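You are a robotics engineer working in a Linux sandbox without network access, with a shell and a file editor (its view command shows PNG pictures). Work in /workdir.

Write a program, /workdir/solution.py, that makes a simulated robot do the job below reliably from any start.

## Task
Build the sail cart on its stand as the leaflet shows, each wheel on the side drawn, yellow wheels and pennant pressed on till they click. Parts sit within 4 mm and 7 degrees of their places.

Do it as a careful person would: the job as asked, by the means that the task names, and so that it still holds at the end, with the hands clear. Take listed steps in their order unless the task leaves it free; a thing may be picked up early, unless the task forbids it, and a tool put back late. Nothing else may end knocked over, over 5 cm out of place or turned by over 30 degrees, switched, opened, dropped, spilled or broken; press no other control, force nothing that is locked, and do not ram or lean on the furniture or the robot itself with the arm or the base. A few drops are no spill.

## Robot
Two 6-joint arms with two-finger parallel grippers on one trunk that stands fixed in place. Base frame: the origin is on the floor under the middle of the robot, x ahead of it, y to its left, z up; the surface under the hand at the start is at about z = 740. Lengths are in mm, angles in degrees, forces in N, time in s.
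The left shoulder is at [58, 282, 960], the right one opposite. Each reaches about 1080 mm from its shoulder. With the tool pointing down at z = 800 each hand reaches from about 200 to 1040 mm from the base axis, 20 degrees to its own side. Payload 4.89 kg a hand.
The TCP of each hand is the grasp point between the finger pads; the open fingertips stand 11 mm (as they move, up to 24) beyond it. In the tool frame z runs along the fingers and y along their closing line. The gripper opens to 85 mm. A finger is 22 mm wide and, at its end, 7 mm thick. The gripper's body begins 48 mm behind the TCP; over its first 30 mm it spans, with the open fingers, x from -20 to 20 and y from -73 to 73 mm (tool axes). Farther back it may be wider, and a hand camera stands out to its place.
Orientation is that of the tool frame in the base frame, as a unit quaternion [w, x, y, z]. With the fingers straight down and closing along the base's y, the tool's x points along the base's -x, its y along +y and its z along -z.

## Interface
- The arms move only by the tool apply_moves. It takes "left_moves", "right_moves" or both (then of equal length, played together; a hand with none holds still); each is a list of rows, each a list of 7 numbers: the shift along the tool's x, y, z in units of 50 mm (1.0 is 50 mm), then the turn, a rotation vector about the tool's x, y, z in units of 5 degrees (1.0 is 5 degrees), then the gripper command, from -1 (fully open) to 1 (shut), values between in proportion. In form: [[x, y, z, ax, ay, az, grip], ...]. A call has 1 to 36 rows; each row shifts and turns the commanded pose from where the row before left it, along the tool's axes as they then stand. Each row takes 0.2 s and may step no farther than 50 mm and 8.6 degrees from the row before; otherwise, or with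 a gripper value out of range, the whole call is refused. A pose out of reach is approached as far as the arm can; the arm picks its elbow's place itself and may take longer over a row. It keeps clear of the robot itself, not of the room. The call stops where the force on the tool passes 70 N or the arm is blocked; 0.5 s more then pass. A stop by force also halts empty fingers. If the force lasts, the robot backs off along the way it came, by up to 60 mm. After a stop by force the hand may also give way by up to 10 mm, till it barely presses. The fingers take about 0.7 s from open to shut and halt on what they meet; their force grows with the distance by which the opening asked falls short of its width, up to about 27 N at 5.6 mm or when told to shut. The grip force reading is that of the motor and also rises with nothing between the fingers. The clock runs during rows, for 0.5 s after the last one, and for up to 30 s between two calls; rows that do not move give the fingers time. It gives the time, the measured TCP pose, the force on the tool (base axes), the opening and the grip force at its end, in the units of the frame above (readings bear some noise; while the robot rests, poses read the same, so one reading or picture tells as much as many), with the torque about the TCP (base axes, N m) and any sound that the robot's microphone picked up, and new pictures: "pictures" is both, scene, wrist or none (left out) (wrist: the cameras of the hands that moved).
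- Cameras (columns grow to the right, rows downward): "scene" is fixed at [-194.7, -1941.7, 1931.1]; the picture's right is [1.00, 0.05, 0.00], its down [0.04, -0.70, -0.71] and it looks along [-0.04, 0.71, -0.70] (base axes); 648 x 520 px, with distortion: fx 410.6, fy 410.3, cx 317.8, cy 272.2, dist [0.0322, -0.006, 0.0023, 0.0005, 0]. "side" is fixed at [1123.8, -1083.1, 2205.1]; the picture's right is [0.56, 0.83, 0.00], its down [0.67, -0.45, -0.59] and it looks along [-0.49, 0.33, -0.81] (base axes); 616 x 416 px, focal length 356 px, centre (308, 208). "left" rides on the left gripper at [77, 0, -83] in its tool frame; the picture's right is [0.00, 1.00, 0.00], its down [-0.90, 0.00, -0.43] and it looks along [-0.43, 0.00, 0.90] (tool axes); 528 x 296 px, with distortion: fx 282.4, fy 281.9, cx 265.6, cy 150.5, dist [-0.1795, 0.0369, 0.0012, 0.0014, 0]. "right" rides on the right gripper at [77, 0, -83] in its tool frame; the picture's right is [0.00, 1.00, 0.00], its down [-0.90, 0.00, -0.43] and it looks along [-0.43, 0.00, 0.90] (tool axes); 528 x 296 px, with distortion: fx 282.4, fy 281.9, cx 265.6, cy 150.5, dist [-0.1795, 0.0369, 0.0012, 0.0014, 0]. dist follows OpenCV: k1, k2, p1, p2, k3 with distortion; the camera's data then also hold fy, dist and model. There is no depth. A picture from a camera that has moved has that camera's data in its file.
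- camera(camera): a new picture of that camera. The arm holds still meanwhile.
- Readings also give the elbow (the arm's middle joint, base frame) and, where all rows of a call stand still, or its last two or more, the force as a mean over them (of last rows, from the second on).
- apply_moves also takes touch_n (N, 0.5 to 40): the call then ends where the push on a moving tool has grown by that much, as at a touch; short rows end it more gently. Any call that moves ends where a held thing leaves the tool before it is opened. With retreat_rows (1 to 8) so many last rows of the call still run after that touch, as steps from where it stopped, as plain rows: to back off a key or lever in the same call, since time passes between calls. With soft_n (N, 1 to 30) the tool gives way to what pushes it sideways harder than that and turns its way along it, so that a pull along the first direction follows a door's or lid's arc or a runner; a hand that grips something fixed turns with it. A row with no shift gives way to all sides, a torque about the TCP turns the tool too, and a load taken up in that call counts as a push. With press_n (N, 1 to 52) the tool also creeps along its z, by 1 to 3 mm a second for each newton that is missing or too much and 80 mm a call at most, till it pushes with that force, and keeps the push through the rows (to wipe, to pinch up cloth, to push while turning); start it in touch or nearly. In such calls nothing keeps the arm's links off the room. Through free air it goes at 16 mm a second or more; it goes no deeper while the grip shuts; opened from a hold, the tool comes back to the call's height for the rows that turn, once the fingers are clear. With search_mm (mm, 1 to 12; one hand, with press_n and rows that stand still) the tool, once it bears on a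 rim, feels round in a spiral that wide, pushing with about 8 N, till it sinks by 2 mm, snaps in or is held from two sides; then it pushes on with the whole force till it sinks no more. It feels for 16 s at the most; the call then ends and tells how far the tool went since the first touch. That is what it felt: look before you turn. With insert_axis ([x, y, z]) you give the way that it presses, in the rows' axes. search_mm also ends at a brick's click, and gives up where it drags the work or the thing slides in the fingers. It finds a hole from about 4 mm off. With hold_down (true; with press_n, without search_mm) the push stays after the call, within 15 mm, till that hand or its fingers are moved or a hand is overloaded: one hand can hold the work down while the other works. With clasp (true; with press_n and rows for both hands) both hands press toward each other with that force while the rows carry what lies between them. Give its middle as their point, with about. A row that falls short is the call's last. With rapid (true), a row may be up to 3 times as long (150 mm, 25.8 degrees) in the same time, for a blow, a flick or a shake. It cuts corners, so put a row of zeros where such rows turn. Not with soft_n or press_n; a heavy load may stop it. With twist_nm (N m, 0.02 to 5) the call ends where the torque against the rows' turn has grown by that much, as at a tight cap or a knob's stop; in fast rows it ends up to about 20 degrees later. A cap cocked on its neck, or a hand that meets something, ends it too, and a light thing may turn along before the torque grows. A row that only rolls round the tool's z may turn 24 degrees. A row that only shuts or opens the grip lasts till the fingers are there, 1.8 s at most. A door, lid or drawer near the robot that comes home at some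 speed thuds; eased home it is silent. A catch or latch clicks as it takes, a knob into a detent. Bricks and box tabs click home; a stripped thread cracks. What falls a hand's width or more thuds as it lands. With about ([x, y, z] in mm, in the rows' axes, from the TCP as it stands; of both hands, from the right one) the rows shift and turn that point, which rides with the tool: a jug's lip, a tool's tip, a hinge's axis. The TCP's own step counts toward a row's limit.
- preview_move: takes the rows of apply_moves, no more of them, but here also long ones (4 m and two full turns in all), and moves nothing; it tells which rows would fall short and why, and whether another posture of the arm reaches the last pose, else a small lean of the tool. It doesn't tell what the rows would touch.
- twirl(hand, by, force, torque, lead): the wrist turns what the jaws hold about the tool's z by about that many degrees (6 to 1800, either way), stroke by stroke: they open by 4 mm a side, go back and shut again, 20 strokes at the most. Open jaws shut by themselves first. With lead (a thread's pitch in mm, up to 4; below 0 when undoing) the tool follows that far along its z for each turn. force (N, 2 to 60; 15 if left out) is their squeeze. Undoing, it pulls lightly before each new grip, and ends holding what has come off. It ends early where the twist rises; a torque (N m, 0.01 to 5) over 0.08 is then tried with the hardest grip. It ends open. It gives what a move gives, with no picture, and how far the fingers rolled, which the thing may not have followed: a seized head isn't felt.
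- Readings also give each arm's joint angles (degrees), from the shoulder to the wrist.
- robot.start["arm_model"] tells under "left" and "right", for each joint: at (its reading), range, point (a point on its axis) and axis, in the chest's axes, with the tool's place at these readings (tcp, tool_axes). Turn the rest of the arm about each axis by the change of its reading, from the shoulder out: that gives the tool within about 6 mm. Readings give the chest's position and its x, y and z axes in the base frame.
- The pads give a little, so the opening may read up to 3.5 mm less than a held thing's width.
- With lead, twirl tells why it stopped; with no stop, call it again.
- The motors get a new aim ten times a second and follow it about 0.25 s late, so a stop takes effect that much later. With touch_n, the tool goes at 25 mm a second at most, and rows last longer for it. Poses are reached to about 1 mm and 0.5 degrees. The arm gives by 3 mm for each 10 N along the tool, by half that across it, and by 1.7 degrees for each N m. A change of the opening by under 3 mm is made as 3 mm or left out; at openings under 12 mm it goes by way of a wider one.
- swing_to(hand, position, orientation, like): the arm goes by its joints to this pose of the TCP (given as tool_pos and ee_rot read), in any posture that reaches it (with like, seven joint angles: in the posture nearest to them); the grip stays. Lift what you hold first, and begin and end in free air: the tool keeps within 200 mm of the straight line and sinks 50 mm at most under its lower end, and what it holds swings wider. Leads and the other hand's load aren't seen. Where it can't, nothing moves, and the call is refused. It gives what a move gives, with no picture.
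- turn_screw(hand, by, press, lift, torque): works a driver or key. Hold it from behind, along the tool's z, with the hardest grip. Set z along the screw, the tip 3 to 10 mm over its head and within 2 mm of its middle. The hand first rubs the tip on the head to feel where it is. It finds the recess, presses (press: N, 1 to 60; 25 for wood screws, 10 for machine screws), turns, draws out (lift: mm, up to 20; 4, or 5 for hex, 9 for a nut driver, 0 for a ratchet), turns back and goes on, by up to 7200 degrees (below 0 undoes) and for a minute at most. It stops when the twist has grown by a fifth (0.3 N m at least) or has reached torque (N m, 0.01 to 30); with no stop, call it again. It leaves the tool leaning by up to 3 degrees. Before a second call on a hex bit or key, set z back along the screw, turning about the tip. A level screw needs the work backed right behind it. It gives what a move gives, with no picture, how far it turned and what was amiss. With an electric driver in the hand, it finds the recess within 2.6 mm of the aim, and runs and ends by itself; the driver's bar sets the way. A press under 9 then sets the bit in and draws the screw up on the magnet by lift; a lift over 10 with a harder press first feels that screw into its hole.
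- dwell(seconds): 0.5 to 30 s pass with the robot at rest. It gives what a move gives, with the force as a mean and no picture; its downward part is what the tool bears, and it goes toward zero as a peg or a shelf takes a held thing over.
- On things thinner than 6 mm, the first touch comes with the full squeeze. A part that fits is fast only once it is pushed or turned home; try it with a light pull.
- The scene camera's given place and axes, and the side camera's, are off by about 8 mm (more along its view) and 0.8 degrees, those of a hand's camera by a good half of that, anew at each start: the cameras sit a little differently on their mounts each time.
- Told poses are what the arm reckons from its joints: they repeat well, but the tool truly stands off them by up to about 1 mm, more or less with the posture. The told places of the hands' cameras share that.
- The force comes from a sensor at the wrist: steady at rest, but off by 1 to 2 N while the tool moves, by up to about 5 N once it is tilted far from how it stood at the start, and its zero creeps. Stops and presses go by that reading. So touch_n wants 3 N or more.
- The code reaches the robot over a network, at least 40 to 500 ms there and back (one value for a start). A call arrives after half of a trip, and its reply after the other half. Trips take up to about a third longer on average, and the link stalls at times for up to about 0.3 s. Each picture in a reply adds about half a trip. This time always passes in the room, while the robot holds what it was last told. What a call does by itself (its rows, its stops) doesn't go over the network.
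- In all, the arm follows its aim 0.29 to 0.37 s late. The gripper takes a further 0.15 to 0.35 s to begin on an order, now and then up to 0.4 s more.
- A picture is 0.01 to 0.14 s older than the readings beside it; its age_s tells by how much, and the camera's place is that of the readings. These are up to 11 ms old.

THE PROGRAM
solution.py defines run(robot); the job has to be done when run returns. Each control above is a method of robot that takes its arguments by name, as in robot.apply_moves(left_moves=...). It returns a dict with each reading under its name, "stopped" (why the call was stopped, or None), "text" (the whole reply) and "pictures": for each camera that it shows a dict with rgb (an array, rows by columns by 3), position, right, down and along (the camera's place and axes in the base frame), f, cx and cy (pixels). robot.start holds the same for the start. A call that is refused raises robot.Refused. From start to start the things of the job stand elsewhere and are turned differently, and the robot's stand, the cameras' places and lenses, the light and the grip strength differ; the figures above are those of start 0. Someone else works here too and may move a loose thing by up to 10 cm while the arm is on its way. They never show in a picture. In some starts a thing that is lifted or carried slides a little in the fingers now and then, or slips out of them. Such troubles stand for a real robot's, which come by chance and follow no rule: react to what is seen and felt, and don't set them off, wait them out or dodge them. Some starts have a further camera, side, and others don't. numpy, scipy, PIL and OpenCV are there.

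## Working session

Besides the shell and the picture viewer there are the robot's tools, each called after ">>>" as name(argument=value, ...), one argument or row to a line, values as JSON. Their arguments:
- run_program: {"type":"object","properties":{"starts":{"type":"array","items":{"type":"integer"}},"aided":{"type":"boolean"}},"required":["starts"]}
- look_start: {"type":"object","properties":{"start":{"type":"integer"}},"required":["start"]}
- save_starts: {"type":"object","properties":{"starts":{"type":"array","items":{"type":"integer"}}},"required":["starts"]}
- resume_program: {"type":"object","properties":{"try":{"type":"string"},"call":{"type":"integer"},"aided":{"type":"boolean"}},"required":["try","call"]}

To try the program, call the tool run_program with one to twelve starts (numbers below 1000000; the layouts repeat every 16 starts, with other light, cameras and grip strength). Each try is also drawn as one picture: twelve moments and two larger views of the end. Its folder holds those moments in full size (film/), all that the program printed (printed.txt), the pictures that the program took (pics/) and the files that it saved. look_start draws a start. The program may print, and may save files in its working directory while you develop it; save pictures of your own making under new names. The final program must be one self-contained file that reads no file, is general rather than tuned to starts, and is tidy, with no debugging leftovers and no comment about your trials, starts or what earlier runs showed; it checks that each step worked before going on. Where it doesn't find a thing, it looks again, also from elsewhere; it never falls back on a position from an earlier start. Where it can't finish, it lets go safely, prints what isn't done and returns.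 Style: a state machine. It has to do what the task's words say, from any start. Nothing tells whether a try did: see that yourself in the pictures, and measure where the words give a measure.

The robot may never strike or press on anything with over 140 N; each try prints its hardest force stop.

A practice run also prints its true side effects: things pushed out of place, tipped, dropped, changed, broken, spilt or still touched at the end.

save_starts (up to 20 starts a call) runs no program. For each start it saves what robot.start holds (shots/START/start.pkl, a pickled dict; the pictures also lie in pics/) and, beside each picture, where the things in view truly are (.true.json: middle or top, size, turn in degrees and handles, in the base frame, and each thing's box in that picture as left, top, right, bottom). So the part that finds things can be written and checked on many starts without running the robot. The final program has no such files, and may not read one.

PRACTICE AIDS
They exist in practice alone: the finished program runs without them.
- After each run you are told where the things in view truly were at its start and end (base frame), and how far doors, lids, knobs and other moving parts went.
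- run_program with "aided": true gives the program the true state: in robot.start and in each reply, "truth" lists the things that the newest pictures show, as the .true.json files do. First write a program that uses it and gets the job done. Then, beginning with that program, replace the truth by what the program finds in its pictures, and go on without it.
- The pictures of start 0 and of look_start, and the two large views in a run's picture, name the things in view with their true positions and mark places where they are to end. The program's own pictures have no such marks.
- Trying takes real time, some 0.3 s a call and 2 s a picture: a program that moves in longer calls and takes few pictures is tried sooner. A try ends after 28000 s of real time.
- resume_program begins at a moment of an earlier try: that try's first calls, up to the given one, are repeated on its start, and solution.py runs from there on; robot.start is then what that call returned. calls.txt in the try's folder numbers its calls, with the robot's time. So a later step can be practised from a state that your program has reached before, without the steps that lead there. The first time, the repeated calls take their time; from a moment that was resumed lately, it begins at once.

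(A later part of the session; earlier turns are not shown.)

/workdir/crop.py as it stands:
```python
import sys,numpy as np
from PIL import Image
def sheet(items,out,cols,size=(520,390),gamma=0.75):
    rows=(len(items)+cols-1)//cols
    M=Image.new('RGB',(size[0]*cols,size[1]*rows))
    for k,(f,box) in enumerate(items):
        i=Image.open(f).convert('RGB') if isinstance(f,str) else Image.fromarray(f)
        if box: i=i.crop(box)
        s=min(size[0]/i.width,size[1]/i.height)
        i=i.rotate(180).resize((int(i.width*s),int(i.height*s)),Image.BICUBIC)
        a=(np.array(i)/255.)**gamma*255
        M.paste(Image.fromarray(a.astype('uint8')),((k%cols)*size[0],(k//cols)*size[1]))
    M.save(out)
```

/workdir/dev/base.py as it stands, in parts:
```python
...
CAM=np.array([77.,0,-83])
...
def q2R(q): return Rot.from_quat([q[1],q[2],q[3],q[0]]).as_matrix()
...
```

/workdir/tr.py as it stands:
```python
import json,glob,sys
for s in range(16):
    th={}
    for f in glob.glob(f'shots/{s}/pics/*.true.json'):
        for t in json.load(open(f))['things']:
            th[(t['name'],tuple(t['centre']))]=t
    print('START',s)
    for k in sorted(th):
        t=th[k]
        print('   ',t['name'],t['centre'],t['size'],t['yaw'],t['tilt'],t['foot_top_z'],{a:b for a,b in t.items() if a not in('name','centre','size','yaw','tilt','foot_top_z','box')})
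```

View /workdir/v/a.png

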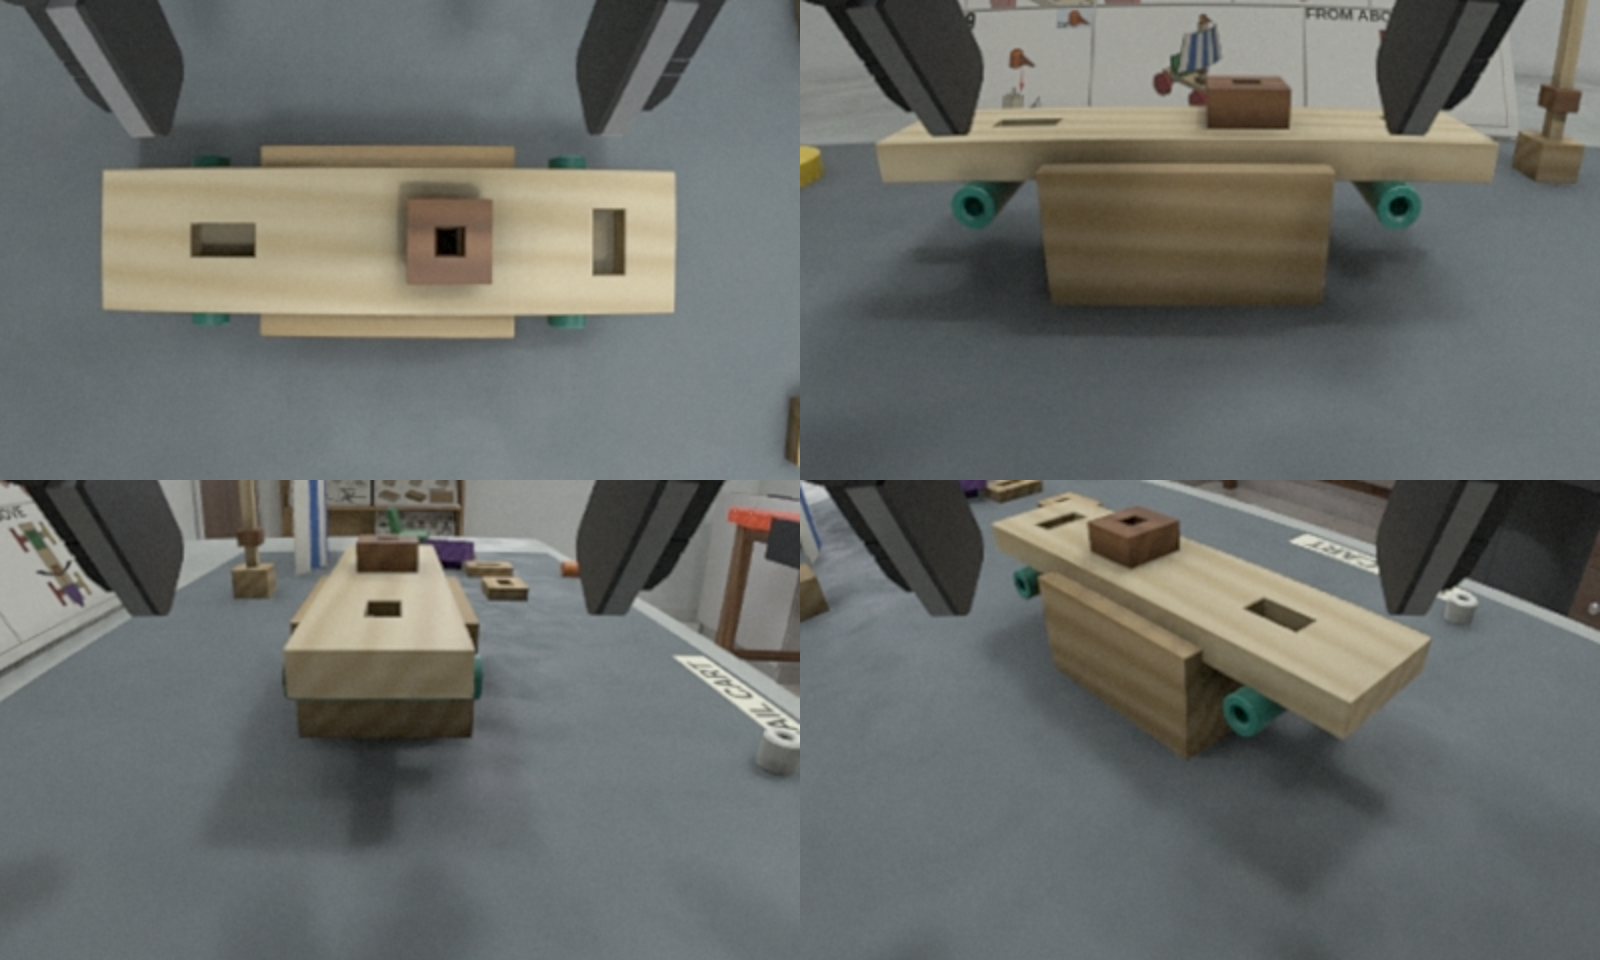

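View /workdir/v/b.png

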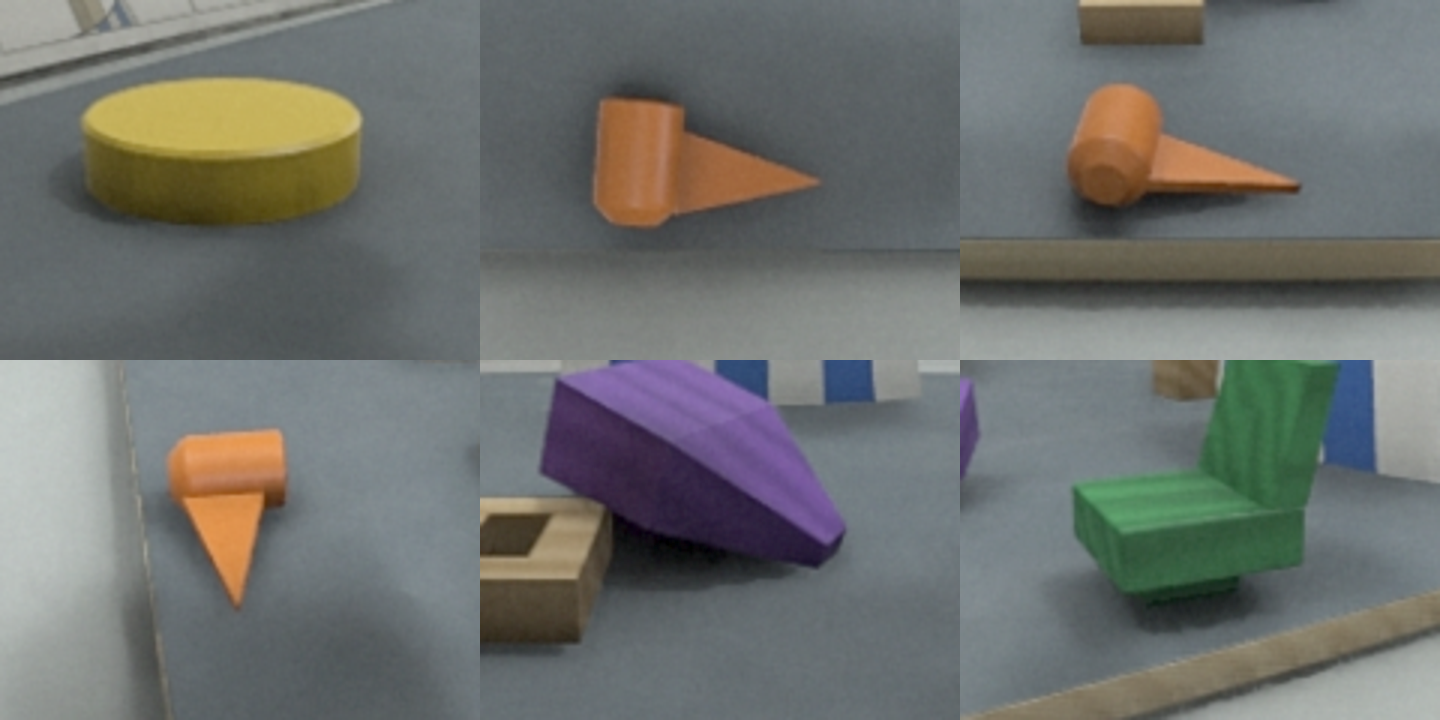

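View /workdir/v/c.png

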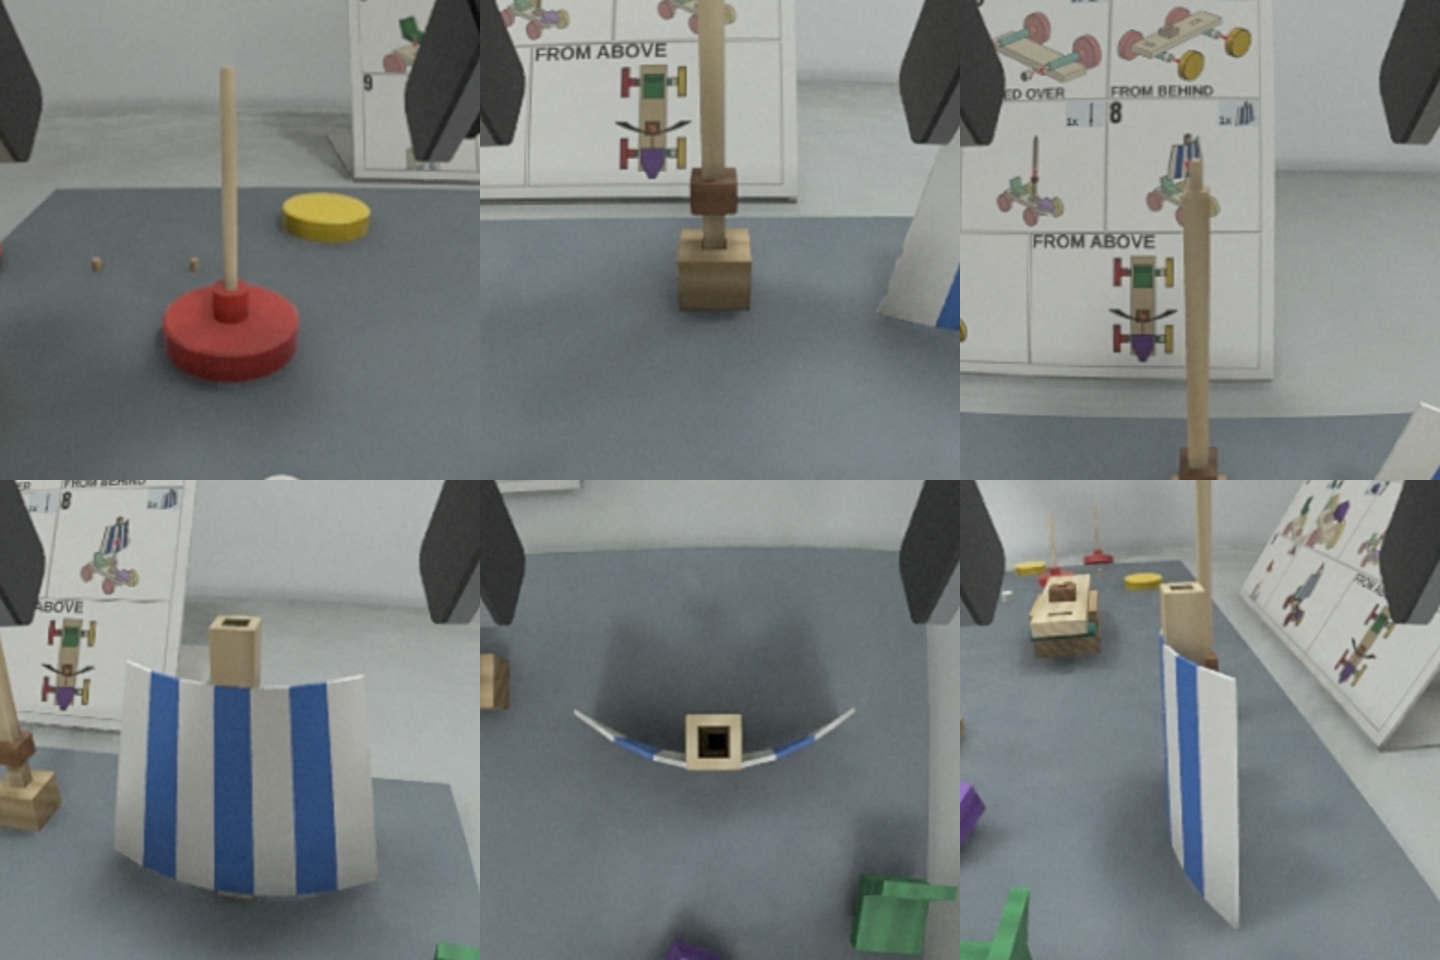

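```bash
cd /workdir
python3 - <<'E'
import pickle,numpy as np
np.set_printoptions(precision=4,suppress=True,linewidth=200)
from dev.base import *
for s in range(16):
    d=pickle.load(open(f'shots/{s}/start.pkl','rb'))
    p=d['pictures']['left'];q=d['pictures']['right']
    print(s,list(d['pictures']),d['chest position'],d['left_tool_pos'],d['right_tool_pos'],p['rgb'].shape,p['f'],p['cx'],p['cy'],p['dist'][:2],q['f'])
import glob
for h in('left','right'):
  M=[]
  for f in glob.glob('runs/003_start0/*.pkl'):
    p=pickle.load(open(f,'rb')); r=p['reading']
    R=q2R(r[h+'_ee_rot']);t=np.array(r[h+'_tool_pos'])
    c=R.T@(p['position']-t)
    if np.linalg.norm(c-CAM)<5: M.append(np.r_[c,R.T@p['along'],R.T@p['right']])
  print(h,np.mean(M,0),np.std(M,0))
print(r.keys())
E
```

```text
0 ['scene', 'right', 'left', 'side'] [0.1, -0.1, 960.0] [564.5, 279.4, 1074.3] [645.3, -198.7, 1046.2] (296, 528, 3) 282.4 265.6 150.5 [-0.1795  0.0369] 282.4
1 ['scene', 'right', 'left', 'side'] [0.0, 0.1, 960.1] [684.0, 376.0, 1081.6] [546.5, -124.4, 1029.0] (296, 528, 3) 282.4 265.6 150.5 [-0.1795  0.0369] 282.4
2 ['scene', 'right', 'left', 'side'] [0.0, -0.0, 960.1] [518.5, 212.8, 1112.3] [559.2, -217.8, 1107.8] (296, 528, 3) 282.4 265.6 150.5 [-0.1795  0.0369] 282.4
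3 ['scene', 'right', 'left', 'side'] [-0.1, -0.0, 960.1] [513.8, 224.8, 1058.7] [621.0, -199.4, 1101.9] (296, 528, 3) 282.4 265.6 150.5 [-0.1795  0.0369] 282.4
4 ['scene', 'right', 'left', 'side'] [-0.0, -0.1, 960.0] [683.8, 337.4, 1048.0] [544.4, -133.3, 1063.1] (296, 528, 3) 282.4 265.6 150.5 [-0.1795  0.0369] 282.4
5 ['scene', 'right', 'left', 'side'] [-0.0, 0.2, 959.9] [628.5, 249.7, 1040.3] [521.5, -205.5, 1060.9] (296, 528, 3) 282.4 265.6 150.5 [-0.1795  0.0369] 282.4
6 ['scene', 'right', 'left', 'side'] [0.2, -0.0, 960.2] [671.2, 412.9, 1049.4] [548.7, -118.9, 1060.1] (296, 528, 3) 282.4 265.6 150.5 [-0.1795  0.0369] 282.4
7 ['scene', 'right', 'left', 'side'] [0.1, 0.0, 960.0] [668.9, 288.8, 1035.5] [542.4, -295.1, 1034.8] (296, 528, 3) 282.4 265.6 150.5 [-0.1795  0.0369] 282.4
8 ['scene', 'right', 'left', 'side'] [0.0, -0.1, 960.0] [595.7, 301.9, 1089.5] [615.7, -254.0, 1058.0] (296, 528, 3) 282.4 265.6 150.5 [-0.1795  0.0369] 282.4
9 ['scene', 'right', 'left', 'side'] [0.0, 0.1, 959.9] [557.9, 288.2, 1055.7] [526.4, -193.4, 1049.3] (296, 528, 3) 282.4 265.6 150.5 [-0.1795  0.0369] 282.4
10 ['scene', 'right', 'left', 'side'] [0.1, -0.1, 959.9] [639.8, 466.4, 1121.2] [549.4, -113.1, 1065.3] (296, 528, 3) 282.4 265.6 150.5 [-0.1795  0.0369] 282.4
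11 ['scene', 'right', 'left', 'side'] [0.1, -0.3, 960.1] [530.1, 183.1, 1042.6] [520.3, -207.5, 1109.7] (296, 528, 3) 282.4 265.6 150.5 [-0.1795  0.0369] 282.4
12 ['scene', 'right', 'left', 'side'] [0.1, 0.0, 960.1] [622.9, 275.9, 1083.6] [684.4, -288.9, 1064.2] (296, 528, 3) 282.4 265.6 150.5 [-0.1795  0.0369] 282.4
13 ['scene', 'right', 'left', 'side'] [0.0, -0.1, 959.9] [582.6, 300.5, 1062.5] [652.1, -223.0, 1027.3] (296, 528, 3) 282.4 265.6 150.5 [-0.1795  0.0369] 282.4
14 ['scene', 'right', 'left', 'side'] [-0.1, -0.2, 959.9] [567.5, 236.0, 1064.2] [556.5, -262.9, 1121.1] (296, 528, 3) 282.4 265.6 150.5 [-0.1795  0.0369] 282.4
15 ['scene', 'right', 'left', 'side'] [0.1, -0.0, 960.1] [533.6, 172.4, 1092.1] [553.3, -245.3, 1066.4] (296, 528, 3) 282.4 265.6 150.5 [-0.1795  0.0369] 282.4Traceback (most recent call last):
  File "<stdin>", line 13, in <module>
KeyError: 'left_ee_rot'
```

```bash
cd /workdir; python3 - <<'E'
import pickle,numpy as np
np.set_printoptions(precision=4,suppress=True,linewidth=200)
from dev.base import *
p=pickle.load(open('runs/003_start0/ch_top.pkl','rb')); print(p['reading'])
M=[]
for s in range(16):
  d=pickle.load(open(f'shots/{s}/start.pkl','rb'))
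  for h in('left','right'):
    p=d['pictures'][h]
    R=q2R(d[h+'_ee_rot']);t=np.array(d[h+'_tool_pos'])
    M.append(np.r_[R.T@(p['position']-t),R.T@p['along'],R.T@p['right']])
print(np.mean(M,0),np.std(M,0))
E
head -c 1500 runs/003_start0/printed.txt
```

```text
{'stopped': None, 'text': 'taken', 'taken': ''}
[ 76.8928   0.0273 -82.9971  -0.4305   0.0002   0.9026   0.       1.      -0.0002] [0.4072 0.3675 0.6788 0.0011 0.0009 0.0005 0.0012 0.     0.0008]
right t 1.6 at [ 599.4 -350.4 1100.3] err [-0.6 -0.4  0.3] [ 0.2 -0.1  0. ] F [0.2, 0.0, 0.1] J [-7.0, 5.0, 0.0, 91.1, 96.1, 89.8, -7.0] op 85.3
left t 2.6 at [ 564.6  279.3 1074.3] err [0. 0. 0.] [0.1 0.  0. ] F [0.1, 0.3, 0.3] J [0.7, 2.7, 0.0, 97.3, 100.1, 90.0, 0.7] op 85.3
left t 5.2 at [753.4  49.1 961.2] err [-4.9  4.1  1.2] [-0.3 -0.8 -0.2] F [-0.8, -0.4, -0.4] J [16.2, 68.7, 0.0, 5.5, 50.8, 83.3, 14.6] op 85.3
left t 6.6 at [758.8  45.  862.7] err [0.5 0.  0.4] [0.2 0.1 0.2] F [-1.3, -0.4, -0.5] J [16.4, 67.1, 0.0, 23.2, 66.1, 83.2, 15.2] op 85.3
left t 8.2 at [758.2  46.1 939.7] err [ -0.6   1.1 -20.3] [-0.1 -0.2  0. ] F [-0.5, -0.2, -0.5] J [16.3, 72.4, 0.0, 1.1, 49.7, 83.2, 15.2] op 85.3
left t 11.0 at [661.3  44.8 959.8] err [-0.9 -0.2 -0.2] [-0.1  0.  -0.1] F [0.1, -0.2, 0.8] J [26.7, 26.4, 0.0, 104.2, 167.5, 106.6, 21.0] op 85.3
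left t 12.6 at [662.7  45.5 824.4] err [ 0.5  0.5 -0. ] [-0.1 -0.1 -0.1] F [0.0, 0.1, 0.9] J [26.6, 40.9, 0.0, 106.9, 184.8, 106.6, 20.9] op 85.3
left t 14.5 at [662.8  45.6 960. ] err [0.1 0.1 0. ] [0.1 0.3 0.5] F [0.1, -0.3, 0.4] J [26.7, 26.6, 0.0, 103.9, 167.2, 107.0, 21.4] op 85.3
left t 17.7 at [725.9 147.1 960.1] err [ 0.9 -0.7  0.1] [ 0.1 -0.2  0.1] F [-0.7, 0.0, 0.1] J [-1.4, 30.2, 0.0, 87.1, 116.4, 50.1, -91.8] op 85.3
left t 19.2 at [724.8 147.6 824.9] err [-0.2 -0.2  0.5] [ 0.1  0.2 -0.2] F [-0.8, 0.1, 0.0] J [-1.5, 40.7, 0.0, 92.5, 131.6, 50.1, -92.2] op 85.3
left t 21.1 at [724.6 148.  959.7] err [-0.2  0.4 -0.3] [0.2 0.  
```

```bash
cd /workdir; cat > dev/geo.py <<'E'
import numpy as np
import cv2
from scipy.spatial import ConvexHull
from scipy.spatial.transform import Rotation

X, Y, Z = np.eye(3)


def unit(v):
    return np.asarray(v, float) / np.linalg.norm(v)


def turn(axis, degrees):
    return Rotation.from_rotvec(np.asarray(axis, float) * degrees, degrees=True).as_matrix()


def pose(position=(0, 0, 0), rotation=np.eye(3)):
    T = np.eye(4)
    T[:3, :3], T[:3, 3] = rotation, position
    return T


def inv(T):
    return pose(-T[:3, :3].T @ T[:3, 3], T[:3, :3].T)


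def apply(T, points):
    return np.asarray(points, float) @ T[:3, :3].T + T[:3, 3]


def rotvec(R):
    return Rotation.from_matrix(R).as_rotvec(degrees=True)


def twist(v):
    """The pose for three shifts (mm) and three turns (degrees)."""
    return pose(v[:3], turn(v[3:6], 1))


def untwist(T):
    return np.r_[T[:3, 3], rotvec(T[:3, :3])]


def box(x, y, z):
    return np.array([[a, b, c] for a in x for b in y for c in z], float)


def ring(radius, z, n=36):
    a = np.arange(n) * 2 * np.pi / n
    radius *= 2 / (1 + np.cos(np.pi / n))
    return np.c_[radius * np.cos(a), radius * np.sin(a), np.full(n, z)]


def lathe(*profile, n=36):
    return np.vstack([ring(r, z, n) for r, z in profile])


def rectangle(x, y, z):
    return np.array([[x[0], y[0], z], [x[1], y[0], z], [x[1], y[1], z], [x[0], y[1], z]], float)


class Solid:
    """A convex piece of a thing: its corners, face planes and edges."""

    def __init__(self, points, colour=None):
        hull = ConvexHull(points)
        eq = hull.equations
        face = (np.abs(eq[:, None] - eq[None]).max(2) < 1e-5).argmax(1)
        self.colour, self.points, self.planes = colour, points[hull.vertices], eq[np.unique(face)]
        self.edges = np.array([[*points[np.delete(hull.simplices[i], k)], eq[i, :3], eq[j, :3]]
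                               for i, near in enumerate(hull.neighbors) for k, j in enumerate(near)
                               if i < j and face[i] != face[j]])

    def hides(self, eye, points, margin):
        """Which of the points the piece, grown by margin, hides from the eye."""
        a = self.planes[:, :3] @ eye + self.planes[:, 3] - margin
        b = points @ self.planes[:, :3].T + self.planes[:, 3] - margin
        t = a / (a - b + 1e-12)
        enter = np.where(b < a, t, 0).max(1)
        leave = np.where(b >= a, t, 1).min(1)
        return np.maximum(enter, 0) < np.minimum(leave, 1)


class Shape:
    """Convex pieces, and the rims of holes as (outline, face normal)."""

    def __init__(self, solids, rims=()):
        self.solids = solids
        edges = [s.edges for s in solids]
        edges += [[[a, b, n, n] for a, b in zip(line, np.roll(line, 1, 0))] for line, n in rims]
        self.owner = np.concatenate([np.full(len(e), i) for i, e in enumerate(edges)])
        self.edges = np.vstack(edges)
        self.sharp = ((self.edges[:, 2] * self.edges[:, 3]).sum(1) < 0.8) | (self.owner >= len(solids))
        self.points = np.vstack([s.points for s in solids])

    def visible(self, eye, spacing):
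        """Points on the edges seen from the eye, the edges' directions and their outward sides."""
        a, b, n0, n1 = self.edges.transpose(1, 0, 2)
        sight = eye - (a + b) / 2
        far = np.linalg.norm(sight, axis=1)
        f0, f1 = (n0 * sight).sum(1) / far, (n1 * sight).sum(1) / far
        outline = (f0 > 0) != (f1 > 0)
        keep = np.flatnonzero(outline | (self.sharp & (np.minimum(f0, f1) > 0.12)))
        seen = np.linalg.norm(np.cross(b - a, sight), axis=1) / far ** 2
        count = np.round(seen[keep] / spacing + 0.3).astype(int)
        e = np.repeat(keep, count)
        along = (np.arange(len(e)) - np.repeat(np.cumsum(count) - count, count) + 0.5) / np.repeat(count, count)
        points = a[e] + (b - a)[e] * along[:, None]
        free = np.ones(len(e), bool)
        for i, solid in enumerate(self.solids):
            free &= (self.owner[e] == i) | ~solid.hides(eye, points, -0.1)
        e = e[free]
        return points[free], (b - a)[e], (n0 + n1)[e] * outline[e, None], self.owner[e]
E
cat > dev/off.py <<'E'
# offline tools for measuring shapes
import pickle,sys
sys.path.insert(0,'/workdir')
from dev.geo import *
from scipy.optimize import least_squares
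np.set_printoptions(precision=2,suppress=True,linewidth=200)
NOM=pose([77,0,-83],turn(Y,-25.5)@np.array([[0,-1,0],[1,0,0],[0,0,1.]]))
class V:
    def __init__(s,f,hand=None):
        p=pickle.load(open(f,'rb')) if isinstance(f,str) else f
        s.p=p; s.rgb=p['rgb']; s.img=cv2.GaussianBlur(p['rgb'].astype('float32'),(0,0),0.6)
        R=Rotation.from_matrix(np.array([p['right'],p['down'],p['along']]).T).as_matrix()
        s.told=pose(p['position'],R); s.tool=s.told@inv(NOM); s.hand=hand
        s.K=np.array([p['f'],p['fy'],p['cx'],p['cy']]); s.d=np.array(p['dist'])
        s.set(np.zeros(10))
    def set(s,c,dv=np.zeros(6)):
        s.T=s.tool@twist(dv)@NOM@twist(c[:6]); s.c=c
    def proj(s,P):
        Q=apply(inv(s.T),P); x=Q[:,0]/Q[:,2];y=Q[:,1]/Q[:,2];r=x*x+y*y
        k1,k2,p1,p2,_=s.d; k1=k1+s.c[9]*0.01; m=1+k1*r+k2*r*r
        u=x*m+2*p1*x*y+p2*(r+2*x*x); v=y*m+p1*(r+2*y*y)+2*p2*x*y
        f=1+s.c[6]*0.01
        return np.c_[u*s.K[0]*f+s.K[2]+s.c[7],v*s.K[1]*f+s.K[3]+s.c[8]]
    def ray(s,uv):
        f=1+s.c[6]*0.01
        K=np.array([[s.K[0]*f,0,s.K[2]+s.c[7]],[0,s.K[1]*f,s.K[3]+s.c[8]],[0,0,1]]);d=s.d.copy();d[0]+=s.c[9]*.01
        q=cv2.undistortPointsIter(np.array(uv,float).reshape(-1,1,2),K,d,None,None,(3,30,1e-6)).reshape(-1,2)
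        return np.c_[q,np.ones(len(q))]@s.T[:3,:3].T
    def onplane(s,uv,axis,val):
        r=s.ray(uv);o=s.T[:3,3]; return o+r*((val-o[axis])/r[:,axis])[:,None]
def match(v,shape,T,R,occ=(),minG=4):
    eye=apply(inv(T),v.T[:3,3])
    P,D,O,own=shape.visible(eye,2.5/282)
    W=apply(T,P); ok=apply(inv(v.T),W)[:,2]>20
    for sh,T2,m in occ:
        for so in sh.solids: ok&=~so.hides(apply(inv(T2),v.T[:3,3]),apply(inv(T2),W),m)
    uv=v.proj(W); ok&=(uv[:,0]>5)&(uv[:,0]<522)&(uv[:,1]>5)&(uv[:,1]<290)
    P,D,W,uv=P[ok],D[ok],W[ok],uv[ok]
    if not len(P): return P,uv,uv,uv,np.zeros(0,bool)
    t=v.proj(W+D@T[:3,:3].T*1e-3)-uv; t/=np.linalg.norm(t,axis=1)[:,None]; n=np.c_[-t[:,1],t[:,0]]
    s=np.arange(-R-1,R+1.01,0.5)
    prof=0
    for k in(-1,0,1):
        q=(uv[:,None]+s[None,:,None]*n[:,None]+k*t[:,None]).astype('float32')
        prof=prof+cv2.remap(v.img,q[...,0],q[...,1],cv2.INTER_CUBIC)/3
    g=np.linalg.norm(prof[:,2:]-prof[:,:-2],axis=2); s=s[1:-1]
    pk=(g[:,1:-1]>=g[:,:-2])&(g[:,1:-1]>g[:,2:])
    sc=np.where(pk,g[:,1:-1]*np.exp(-0.5*(s[1:-1]/(0.7*R))**2),0); k=sc.argmax(1)+1; i=np.arange(len(k))
    a,b,c=g[i,k-1],g[i,k],g[i,k+1]
    off=s[k]+0.25*(a-c)/(a-2*b+c-1e-6)
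    good=(sc.max(1)>0)&(b>minG)
    return P,n,uv+off[:,None]*n,uv,good
def draw(v,items,box=None,sc=4,pts=None):
    im=v.rgb if box is None else v.rgb[box[1]:box[3],box[0]:box[2]]
    o=np.array([0,0] if box is None else box[:2])
    im=cv2.resize(((im/255.)**0.75*255).astype('uint8'),None,fx=sc,fy=sc,interpolation=cv2.INTER_CUBIC)
    for sh,T in items:
        P=sh.visible(apply(inv(T),v.T[:3,3]),1.5/282)[0]; W=apply(T,P); W=W[apply(inv(v.T),W)[:,2]>20]
        for u in (v.proj(W)-o+0.5)*sc-0.5:
            if abs(u).max()<5000: cv2.circle(im,(int(u[0]*16),int(u[1]*16)),12,(255,0,255),-1,cv2.LINE_AA,4)
    return im
def shapefit(views,make,x0,sig,Rs=(5,3,2,1.5,1.5),occ=None,verbose=True,minG=4):
    """make(x) sets the views' cameras and returns per view a list of (shape,T); edges are re-found as lines"""
    x=np.array(x0,float);sig=np.array(sig,float)
    for R in Rs:
        M=[]
        for v,items in zip(views,make(x)):
            for j,(sh,T) in enumerate(items):
                oc=[(a,b,0.3 if False else -0.1) for k,(a,b) in enumerate(items) if k!=j]+(occ(v) if occ else [])
                P,n,e,uv,good=match(v,sh,T,R,oc,minG)
                P,n,e=P[good],n[good],e[good]
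                a,b=sh.edges[:,0],sh.edges[:,1]; d=b-a
                t=np.clip(((P[:,None]-a)*d).sum(2)/(d*d).sum(1),0,1)
                k=np.linalg.norm(a+t[...,None]*d-P[:,None],axis=2).argmin(1); t=t[np.arange(len(k)),k]
                # tie the points to hull corners, which keep their order when sizes change
                ia=np.linalg.norm(sh.raw[None]-a[k][:,None],axis=2).argmin(1); ib=np.linalg.norm(sh.raw[None]-b[k][:,None],axis=2).argmin(1)
                M.append((ia,ib,t[:,None],n,e))
        def res(x):
            out=[];m=iter(M)
            for v,items in zip(views,make(x)):
                for sh,T in items:
                    ia,ib,t,n,e=next(m)
                    out.append(((v.proj(apply(T,sh.raw[ia]*(1-t)+sh.raw[ib]*t))-e)*n).sum(1))
            return np.concatenate(out)
        for it in range(2):
            r=res(x);J=np.array([(res(x+np.eye(len(x))[i]*0.01)-r)/0.01 if sig[i]>0 else 0*r for i in range(len(x))]).T
            s=np.maximum(sig,1e-6)
            dx=np.zeros(len(x))
            for k in range(6):
                w=1/(1+((r+J@dx)/max(0.2*R,0.3))**2)/0.6**2
                H=J.T@(J*w[:,None])+np.diag(1/s**2)
                dx=-np.linalg.solve(H,J.T@(w*r)+(x-x0)/s**2)
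            x=x+dx
        r=res(x)
        if verbose: print('R',R,'n',len(r),'med',np.median(abs(r)).round(3),'in0.5',(abs(r)<.5).mean().round(2))
    make(x)
    return x,np.sqrt(np.diag(np.linalg.inv(H)))
def mk(pieces,rims=()):
    s=Shape([Solid(p) for p in pieces],rims); s.raw=np.vstack(list(pieces)+[r for r,_ in rims]); return s
E
cat > m1.py <<'E'
from dev.off import *
from crop import sheet
d='runs/003_start0/'
views=[V(d+n+'.pkl') for n in ['ch_top','ch_near','ch_end','ch_far']]
P=dict(L=90,W=22,H=12,sx=18,sw=12,sh=12,hw=4.5,ax=-52,al=10,aw=5,nx=68,nl=5,nw=10,tx0=-58,tx1=58,tz=-18.5,tr=6.5,tl=28,br=3.5,kl=40,kw=29,kt=-7,kb=-48,kx=0,ky=0)
SIDE=turn(X,-90)
import functools
@functools.lru_cache(4)
def shapes(t):
    g=type('g',(),dict(zip(P,t)))
    tubes=[lathe((g.tr,-g.tl),(g.tr,g.tl),n=24)@SIDE.T+[x,0,g.tz] for x in(g.tx0,g.tx1)]
    rims=[(rectangle((g.sx-g.hw,g.sx+g.hw),(-g.hw,g.hw),g.sh),Z),(rectangle((g.ax-g.al,g.ax+g.al),(-g.aw,g.aw),0),Z),(rectangle((g.nx-g.nl,g.nx+g.nl),(-g.nw,g.nw),0),Z)]
    rims+=[(ring(g.br,s*g.tl,16)@SIDE.T+[x,0,g.tz],s*Y) for x in(g.tx0,g.tx1) for s in(-1,1)]
    return mk([box((-g.L,g.L),(-g.W,g.W),(-g.H,0)),box((g.sx-g.sw,g.sx+g.sw),(-g.sw,g.sw),(0,g.sh)),*tubes,box((g.kx-g.kl,g.kx+g.kl),(g.ky-g.kw,g.ky+g.kw),(g.kb,g.kt))],rims)
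n=len(P)
def make(x):
    T=pose([725,45,799],turn(Z,-90))@twist(x[n:n+6])
    for i,v in enumerate(views): v.set(x[n+6:n+16],x[n+16+6*i:n+22+6*i])
    return [[(shapes(tuple(x[:n])),T)] for v in views]
x0=np.r_[list(P.values()),np.zeros(16+24)]
s=np.r_[np.zeros(n),[1,1,2,.01,.01,.3],[4,4,4,.5,.5,.5,0,0,0,0],np.zeros(24)]
x,sd=shapefit(views,make,x0,s,(14,10,8,6,4),minG=8);print(x[n:n+16])
x1=x0.copy();x1[n:]=x[n:]
s=np.r_[0.01,np.ones(n-1)*2,[1,1,2,.01,.01,.3],[4,4,4,.5,.5,.5,1,3,3,1],np.tile([.3,.3,.3,.1,.1,.1],4)]
x,sd=shapefit(views,make,x1,s,(4,3,3,2,1.5,1.5))
print({k:float(round(a,2)) for k,a in zip(P,x)});print(x[n:n+16],sd[n:n+16]);print(x[n+16:].reshape(-1,6))
np.save('v/calL.npy',x[n+6:n+16])
sheet([(draw(v,it,(64,60,464,260),2),None) for v,it in zip(views,make(x))],'v/a.png',2,(800,400),1)
E
time python3 m1.py
```

```text
R 14 n 2221 med 0.831 in0.5 0.38
R 10 n 2204 med 0.607 in0.5 0.45
R 8 n 2214 med 0.549 in0.5 0.47
R 6 n 2198 med 0.473 in0.5 0.52
R 4 n 2173 med 0.386 in0.5 0.57
[ 0.48 -0.6  -0.11  0.    0.02  0.12 -5.83 -0.1   3.54  0.07  0.68 -0.12  0.    0.    0.    0.  ]
R 4 n 2326 med 0.144 in0.5 0.85
R 3 n 2328 med 0.129 in0.5 0.88
R 3 n 2322 med 0.126 in0.5 0.88
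R 2 n 2319 med 0.12 in0.5 0.89
R 1.5 n 2305 med 0.116 in0.5 0.89
R 1.5 n 2299 med 0.116 in0.5 0.89
{'L': 90.0, 'W': 22.05, 'H': 11.82, 'sx': 18.05, 'sw': 11.82, 'sh': 11.93, 'hw': 4.22, 'ax': -50.02, 'al': 10.28, 'aw': 5.15, 'nx': 68.02, 'nl': 5.28, 'nw': 10.26, 'tx0': -60.02, 'tx1': 59.94, 'tz': -17.55, 'tr': 6.51, 'tl': 27.67, 'br': 2.85, 'kl': 39.99, 'kw': 29.98, 'kt': -7.01, 'kb': -47.81, 'kx': 0.01, 'ky': 0.01}
[-0.01 -0.2   0.68  0.    0.02  0.04 -4.97  0.74  2.17 -0.04  0.5  -0.02  0.13 -0.3   1.19  0.01] [0.21 0.2  0.39 0.01 0.01 0.12 0.45 0.39 0.8  0.23 0.2  0.09 0.49 1.12 1.14 0.46]
[[ 0.    0.14  0.04  0.    0.01 -0.01]
 [-0.13 -0.22 -0.24  0.03 -0.02 -0.01]
 [ 0.13  0.12  0.03 -0.03  0.01  0.01]
 [-0.01 -0.02  0.16  0.01 -0.    0.02]]
real	0m5.313s
user	0m6.430s
sys	0m0.423s
```

View /workdir/v/a.png

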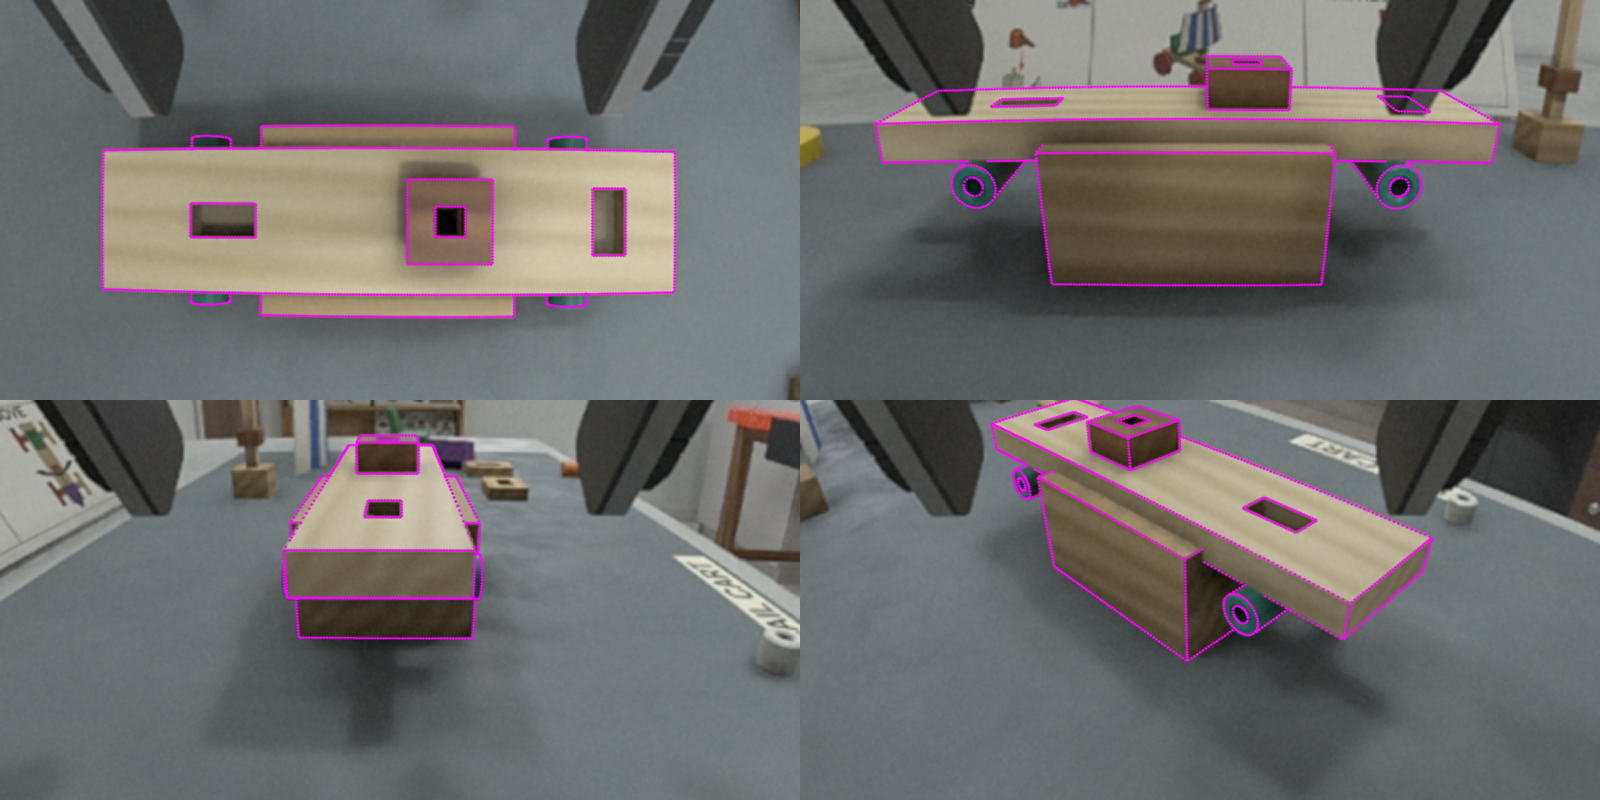

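```bash
cd /workdir
cat > dev/kin.py <<'E'
SIDE = {'left': 1, 'right': -1}
UPPER_ARM, FOREARM, WRIST_LINK, WRIST_OFFSET, HAND_LENGTH = 425., 392., 100., 134., 242.


def shoulder(hand):
    return np.array([60., 420. * SIDE[hand], 960.])


def joints_for(hand, T):
    """Joint angles for tool poses (n, 4, 4), and how far each pose is inside the arm's reach (mm)."""
    s, x, z = SIDE[hand], T[:, :3, 0], T[:, :3, 2]
    w = T[:, :3, 3] - HAND_LENGTH * z - shoulder(hand)
    out = np.sqrt(np.maximum(w[:, 0] ** 2 + w[:, 1] ** 2 - WRIST_OFFSET ** 2, 1))
    heading = np.arctan2(w[:, 1], w[:, 0]) + s * np.arctan2(WRIST_OFFSET, out)
    ahead = np.c_[np.cos(heading), np.sin(heading), 0 * heading]
    across = np.cross(Z, ahead)
    link = np.cross(z, across)
    link /= np.linalg.norm(link, axis=1)[:, None] + 1e-9
    r, h = out - WRIST_LINK * (link * ahead).sum(1), w[:, 2] - WRIST_LINK * link[:, 2]
    span = np.hypot(r, h)
    elbow = np.arccos(np.clip((span ** 2 - UPPER_ARM ** 2 - FOREARM ** 2) / (2 * UPPER_ARM * FOREARM), -1, 1))
    lift = np.arctan2(r, h) - np.arctan2(FOREARM * np.sin(elbow), UPPER_ARM + FOREARM * np.cos(elbow))
    pitch = lift + elbow - np.arctan2(-link[:, 2], (link * ahead).sum(1))
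    swing = np.pi / 2 + np.arcsin(np.clip(s * (z * across).sum(1), -1, 1))
    roll = np.arctan2(s * (np.cross(link, x) * z).sum(1), -(link * x).sum(1))
    return np.degrees(np.c_[-s * heading, lift, elbow, pitch, swing, roll]), UPPER_ARM + FOREARM - span


def arm_at(hand, q):
    """Tool poses for joint angles (n, 6), and the corners of the arm's chain from shoulder to wrist."""
    s = SIDE[hand]
    base, lift, elbow, pitch, swing, roll = np.radians(q).T[:, :, None]
    ahead = np.cos(base) * X - s * np.sin(base) * Y
    across = np.cross(Z, ahead)
    tip = lift + elbow - pitch
    link = np.cos(tip) * ahead - np.sin(tip) * Z
    z = np.sin(swing) * np.cross(across, link) - s * np.cos(swing) * across
    x = -np.cos(roll) * link + s * np.sin(roll) * np.cross(z, link)
    a = shoulder(hand) - s * WRIST_OFFSET * across
    b = a + UPPER_ARM * (np.sin(lift) * ahead + np.cos(lift) * Z)
    c = b + s * WRIST_OFFSET * across
    d = c + FOREARM * (np.sin(lift + elbow) * ahead + np.cos(lift + elbow) * Z)
    e = d - s * WRIST_OFFSET * across
    f = e + WRIST_LINK * link
    T = np.tile(np.eye(4), (len(q), 1, 1))
    T[:, :3] = np.stack([x, np.cross(z, x), z, f + HAND_LENGTH * z], 2)
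    return T, np.stack([a, b, c, d, e, f], 1)
E
cat > t1.py <<'E'
exec(open('dev/geo.py').read());exec(open('dev/kin.py').read())
import re
np.set_printoptions(precision=1,suppress=True,linewidth=200)
D=np.diag([-1,1,-1.])
for h,p,R,J in [('left',[725.9,147.1,960.1],turn(Z,-90)@turn(Y,-40)@D,[-1.4, 30.2, 0.0, 87.1, 116.4, 50.1, -91.8]),('left',[662.7,45.5,824.4],turn(Y,-40)@D,[26.6, 40.9, 0.0, 106.9, 184.8, 106.6, 20.9]),('right',[784.6,-353.5,898.9],turn(Z,80)@turn(Y,-35)@D,[-16.7, 36.5, 0.0, 83.5, 115.1, 55.2, -98.3]),('right',[762,-145.5,844],turn(Y,-35)@D,[13.7, 40.3, 0.0, 99.3, 174.1, 97.9, 11.5])]:
    T=pose(p,R)[None];q,m=joints_for(h,T);print(q,m,np.delete(J,2),abs(arm_at(h,q)[0]-T).max(),arm_at(h,q)[1][0,2])
E
python3 t1.py
```

```text
[[ -1.4  30.3  87.  116.   50.  -91.9]] [223.8] [ -1.4  30.2  87.1 116.4  50.1 -91.8] 1.3044211755186552e-07 [ 274.2  425.4 1327. ]
[[ 26.7  40.9 106.8 184.6 106.8  21. ]] [329.2] [ 26.6  40.9 106.9 184.8 106.6  20.9] 7.467042451025918e-08 [ 308.7  295.1 1281.2]
[[-16.7  36.4  83.7 115.4  55.3 -98.2]] [208.] [-16.7  36.5  83.5 115.1  55.2 -98.3] 1.1615748007898219e-07 [ 301.7 -492.5 1302. ]
[[ 13.6  40.3  99.2 173.8  97.8  11.2]] [287.] [ 13.7  40.3  99.3 174.1  97.9  11.5] 8.108884230750846e-08 [ 327.1 -355.2 1284.1]
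```

```bash
cd /workdir; cat > dev/base2.py <<'E'
import pickle
np.set_printoptions(precision=2,suppress=True,linewidth=200)
DOWN=np.diag([-1.,1,-1])
NOM=pose([77,0,-83],turn(Y,-25.5)@np.array([[0,-1,0],[1,0,0],[0,0,1.]]))
LOG=open('log.txt','w')
def log(*a): print(*a,file=LOG,flush=True)
def ori(tilt=0,yaw=0,roll=0): return turn(Z,yaw)@turn(Y,-tilt)@DOWN@turn(Z,roll)
def G(w): return float(np.clip(1-2*w/85,-1,1))
class B:
    def __init__(s,robot):
        s.r=robot; s.last=robot.start; s.g={h:G(s.last[h+'_opening']) for h in SIDE}
    def T(s,h):
        q=s.last[h+'_ee_rot']; return pose(s.last[h+'_tool_pos'],Rotation.from_quat([*q[1:],q[0]]).as_matrix())
    def play(s,h,Ts,tag='',**k):
        rows=[];a=s.T(h)
        for T in Ts:
            d=untwist(inv(a)@T); rows.append([*map(float,d[:3]/50),*map(float,d[3:]/5),s.g[h]]); a=T
        for i in range(0,len(rows),36):
            s.last=s.r.apply_moves(**{h+'_moves':rows[i:i+36]},**k)
            if s.last['stopped']: log('STOP',s.last['stopped']);break
        e=s.T(h)
        log(tag,h,'t',s.last['t'],'at',e[:3,3],'err',e[:3,3]-a[:3,3],rotvec(e[:3,:3]@a[:3,:3].T),'F',s.last[h+'_wrist_force'],'op',s.last[h+'_opening'],s.last.get('sound',''))
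        return s.last
    def go(s,h,p,R=None,step=45,rot=8.,rest=0,**k):
        a=s.T(h)
        if R is None:R=a[:3,:3]
        rv=rotvec(a[:3,:3].T@R);d=np.array(p,float)-a[:3,3]
        n=int(max(1,np.ceil(np.linalg.norm(d)/step),np.ceil(np.linalg.norm(rv)/rot)))
        return s.play(h,[pose(a[:3,3]+d*min(i/n,1),a[:3,:3]@turn(rv,min(i/n,1))) for i in range(1,n+1+rest)],**k)
    def goj(s,h,p,R,**k):
        q,m=joints_for(h,np.array([s.T(h),pose(p,R)]))
        if m[1]<5 or abs(q[1,5])>174: log('BAD',q[1],m[1])
        n=1
        while True:
            Ts=arm_at(h,np.linspace(q[0],q[1],n+1))[0]
            d=np.array([untwist(inv(a)@b) for a,b in zip(Ts,Ts[1:])])
            if np.linalg.norm(d[:,:3],axis=1).max()<45 and np.linalg.norm(d[:,3:],axis=1).max()<8: break
            n+=1
        return s.play(h,list(Ts[1:-1])+[pose(p,R)],**k)
    def rel(s,h,d,**k): return s.go(h,s.T(h)[:3,3]+d,**k)
    def grip(s,h,w):
        s.g[h]=G(w)
        s.last=s.r.apply_moves(**{h+'_moves':[[0,0,0,0,0,0,s.g[h]]]})
        log('grip',h,w,s.last[h+'_opening'],s.last[h+'_grasp_force'],s.last['t'])
    def pic(s,h,name):
        s.last=s.r.dwell(seconds=0.5)
        p=dict(s.r.camera(camera=h)['pictures'][h]); p['reading']={k:v for k,v in s.last.items() if k!='pictures'}; p['hand']=h
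        pickle.dump(p,open(name+'.pkl','wb')); cv2.imwrite(name+'.png',p['rgb'][:,:,::-1]); return p
    def over(s,h,p,R,z=960,**k):
        a=s.T(h)[:3,3]
        if a[2]<z-5: s.go(h,[a[0],a[1],z])
        s.goj(h,[p[0],p[1],max(z,p[2])],R)
        if p[2]<z: s.go(h,p,R,**k)
    def view(s,h,name,target,dist,R,z=960):
        C=pose((0,0,0),R)@NOM
        s.over(h,np.array(target)-C[:3,2]*dist-C[:3,3],R,z); s.pic(h,name)
E
cat > mk.sh <<'E'
cat dev/geo.py dev/kin.py dev/base2.py - > solution.py
E
sh mk.sh <<'E'
def run(robot):
    b=B(robot)
    b.goj('left',[560,400,1070],DOWN)
    for n,(t,y) in enumerate([(0,0),(40,0),(35,80),(20,130),(10,-60)]):
        b.view('right','cr%d'%n,[725,45,790],190,ori(t,y))
    # settling and small steps
    b.go('right',[650,-100,950],DOWN)
    for i in range(4):
        b.last=robot.dwell(seconds=0.5); log('dwell',b.last['right_tool_pos'],b.last['right_ee_rot'],robot.camera(camera='right')['pictures']['right']['position'])
    for d in [0.3,0.3,0.3,-0.3,-0.3,-0.3,0,0,0]:
        b.last=robot.apply_moves(right_moves=[[d/50,0,0,0,0,0,-1]]); a=b.last['right_tool_pos']
        b.last=robot.dwell(seconds=0.5); log('step',d,a,b.last['right_tool_pos'],robot.camera(camera='right')['pictures']['right']['position'])
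    log(b.last['text'])
    b.goj('right',[560,-250,1000],DOWN)
    for n,(t,y) in enumerate([(0,0),(35,-60),(10,60)]):
        b.view('left','cl%d'%n,[725,45,790],190,ori(t,y))
    b.over('left',[600,100,900],ori(0,0))
    b.view('right','gx',[600,100,1000],380,ori(62,90),1000)
    b.over('left',[600,100,900],ori(0,90),900)
    b.pic('right','gy85');b.pic('left','f85')
    for w in(52,30,14,0):
        b.grip('left',w);b.pic('right','gy%d'%w);b.pic('left','f%d'%w)
    b.over('left',[600,100,900],ori(0,-90),900);b.pic('right','gy0b')
    b.goj('right',[560,-250,1000],DOWN)
    # parts held up for the other camera
    def show(h,name,p,yaw,w,o):
        b.grip(h,w)
        b.over(h,p,ori(0,yaw),step=20)
        b.grip(h,0);b.go(h,[p[0],p[1],1000]);b.goj(h,[600,0,950],ori(0,0));b.pic(h,name+'_own')
        s=SIDE[o]
        b.view(o,name+'_a',[600,0,935],190,ori(64,-90*s),950)
        b.goj(h,[600,0,950],ori(0,60*s));b.pic(o,name+'_b')
        b.goj(h,[600,0,950],ori(50,90*s));b.pic(o,name+'_c')
        b.goj(h,[600,0,950],ori(0,0))
        b.goj(o,[560,330*s,1000],DOWN)
        b.over(h,p+np.array([0,0,.5]),ori(0,yaw),step=20);b.grip(h,w);b.go(h,[p[0],p[1],1000]);b.goj(h,[560,-330*s,1000],DOWN)
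    show('left','wheel',[815,271,772],0,70,'right')
    show('right','seat',[712,-350,782],-7,55,'left')
    show('right','nose',[671,-256,781],63,50,'left')
    show('right','sail',[793,-265,880],0,30,'left')
    show('right','mast',[825,-145,850+70],0,30,'left')
    show('right','pen',[568,-224,776],86,35,'left')
E
```

```text
(no output)
```

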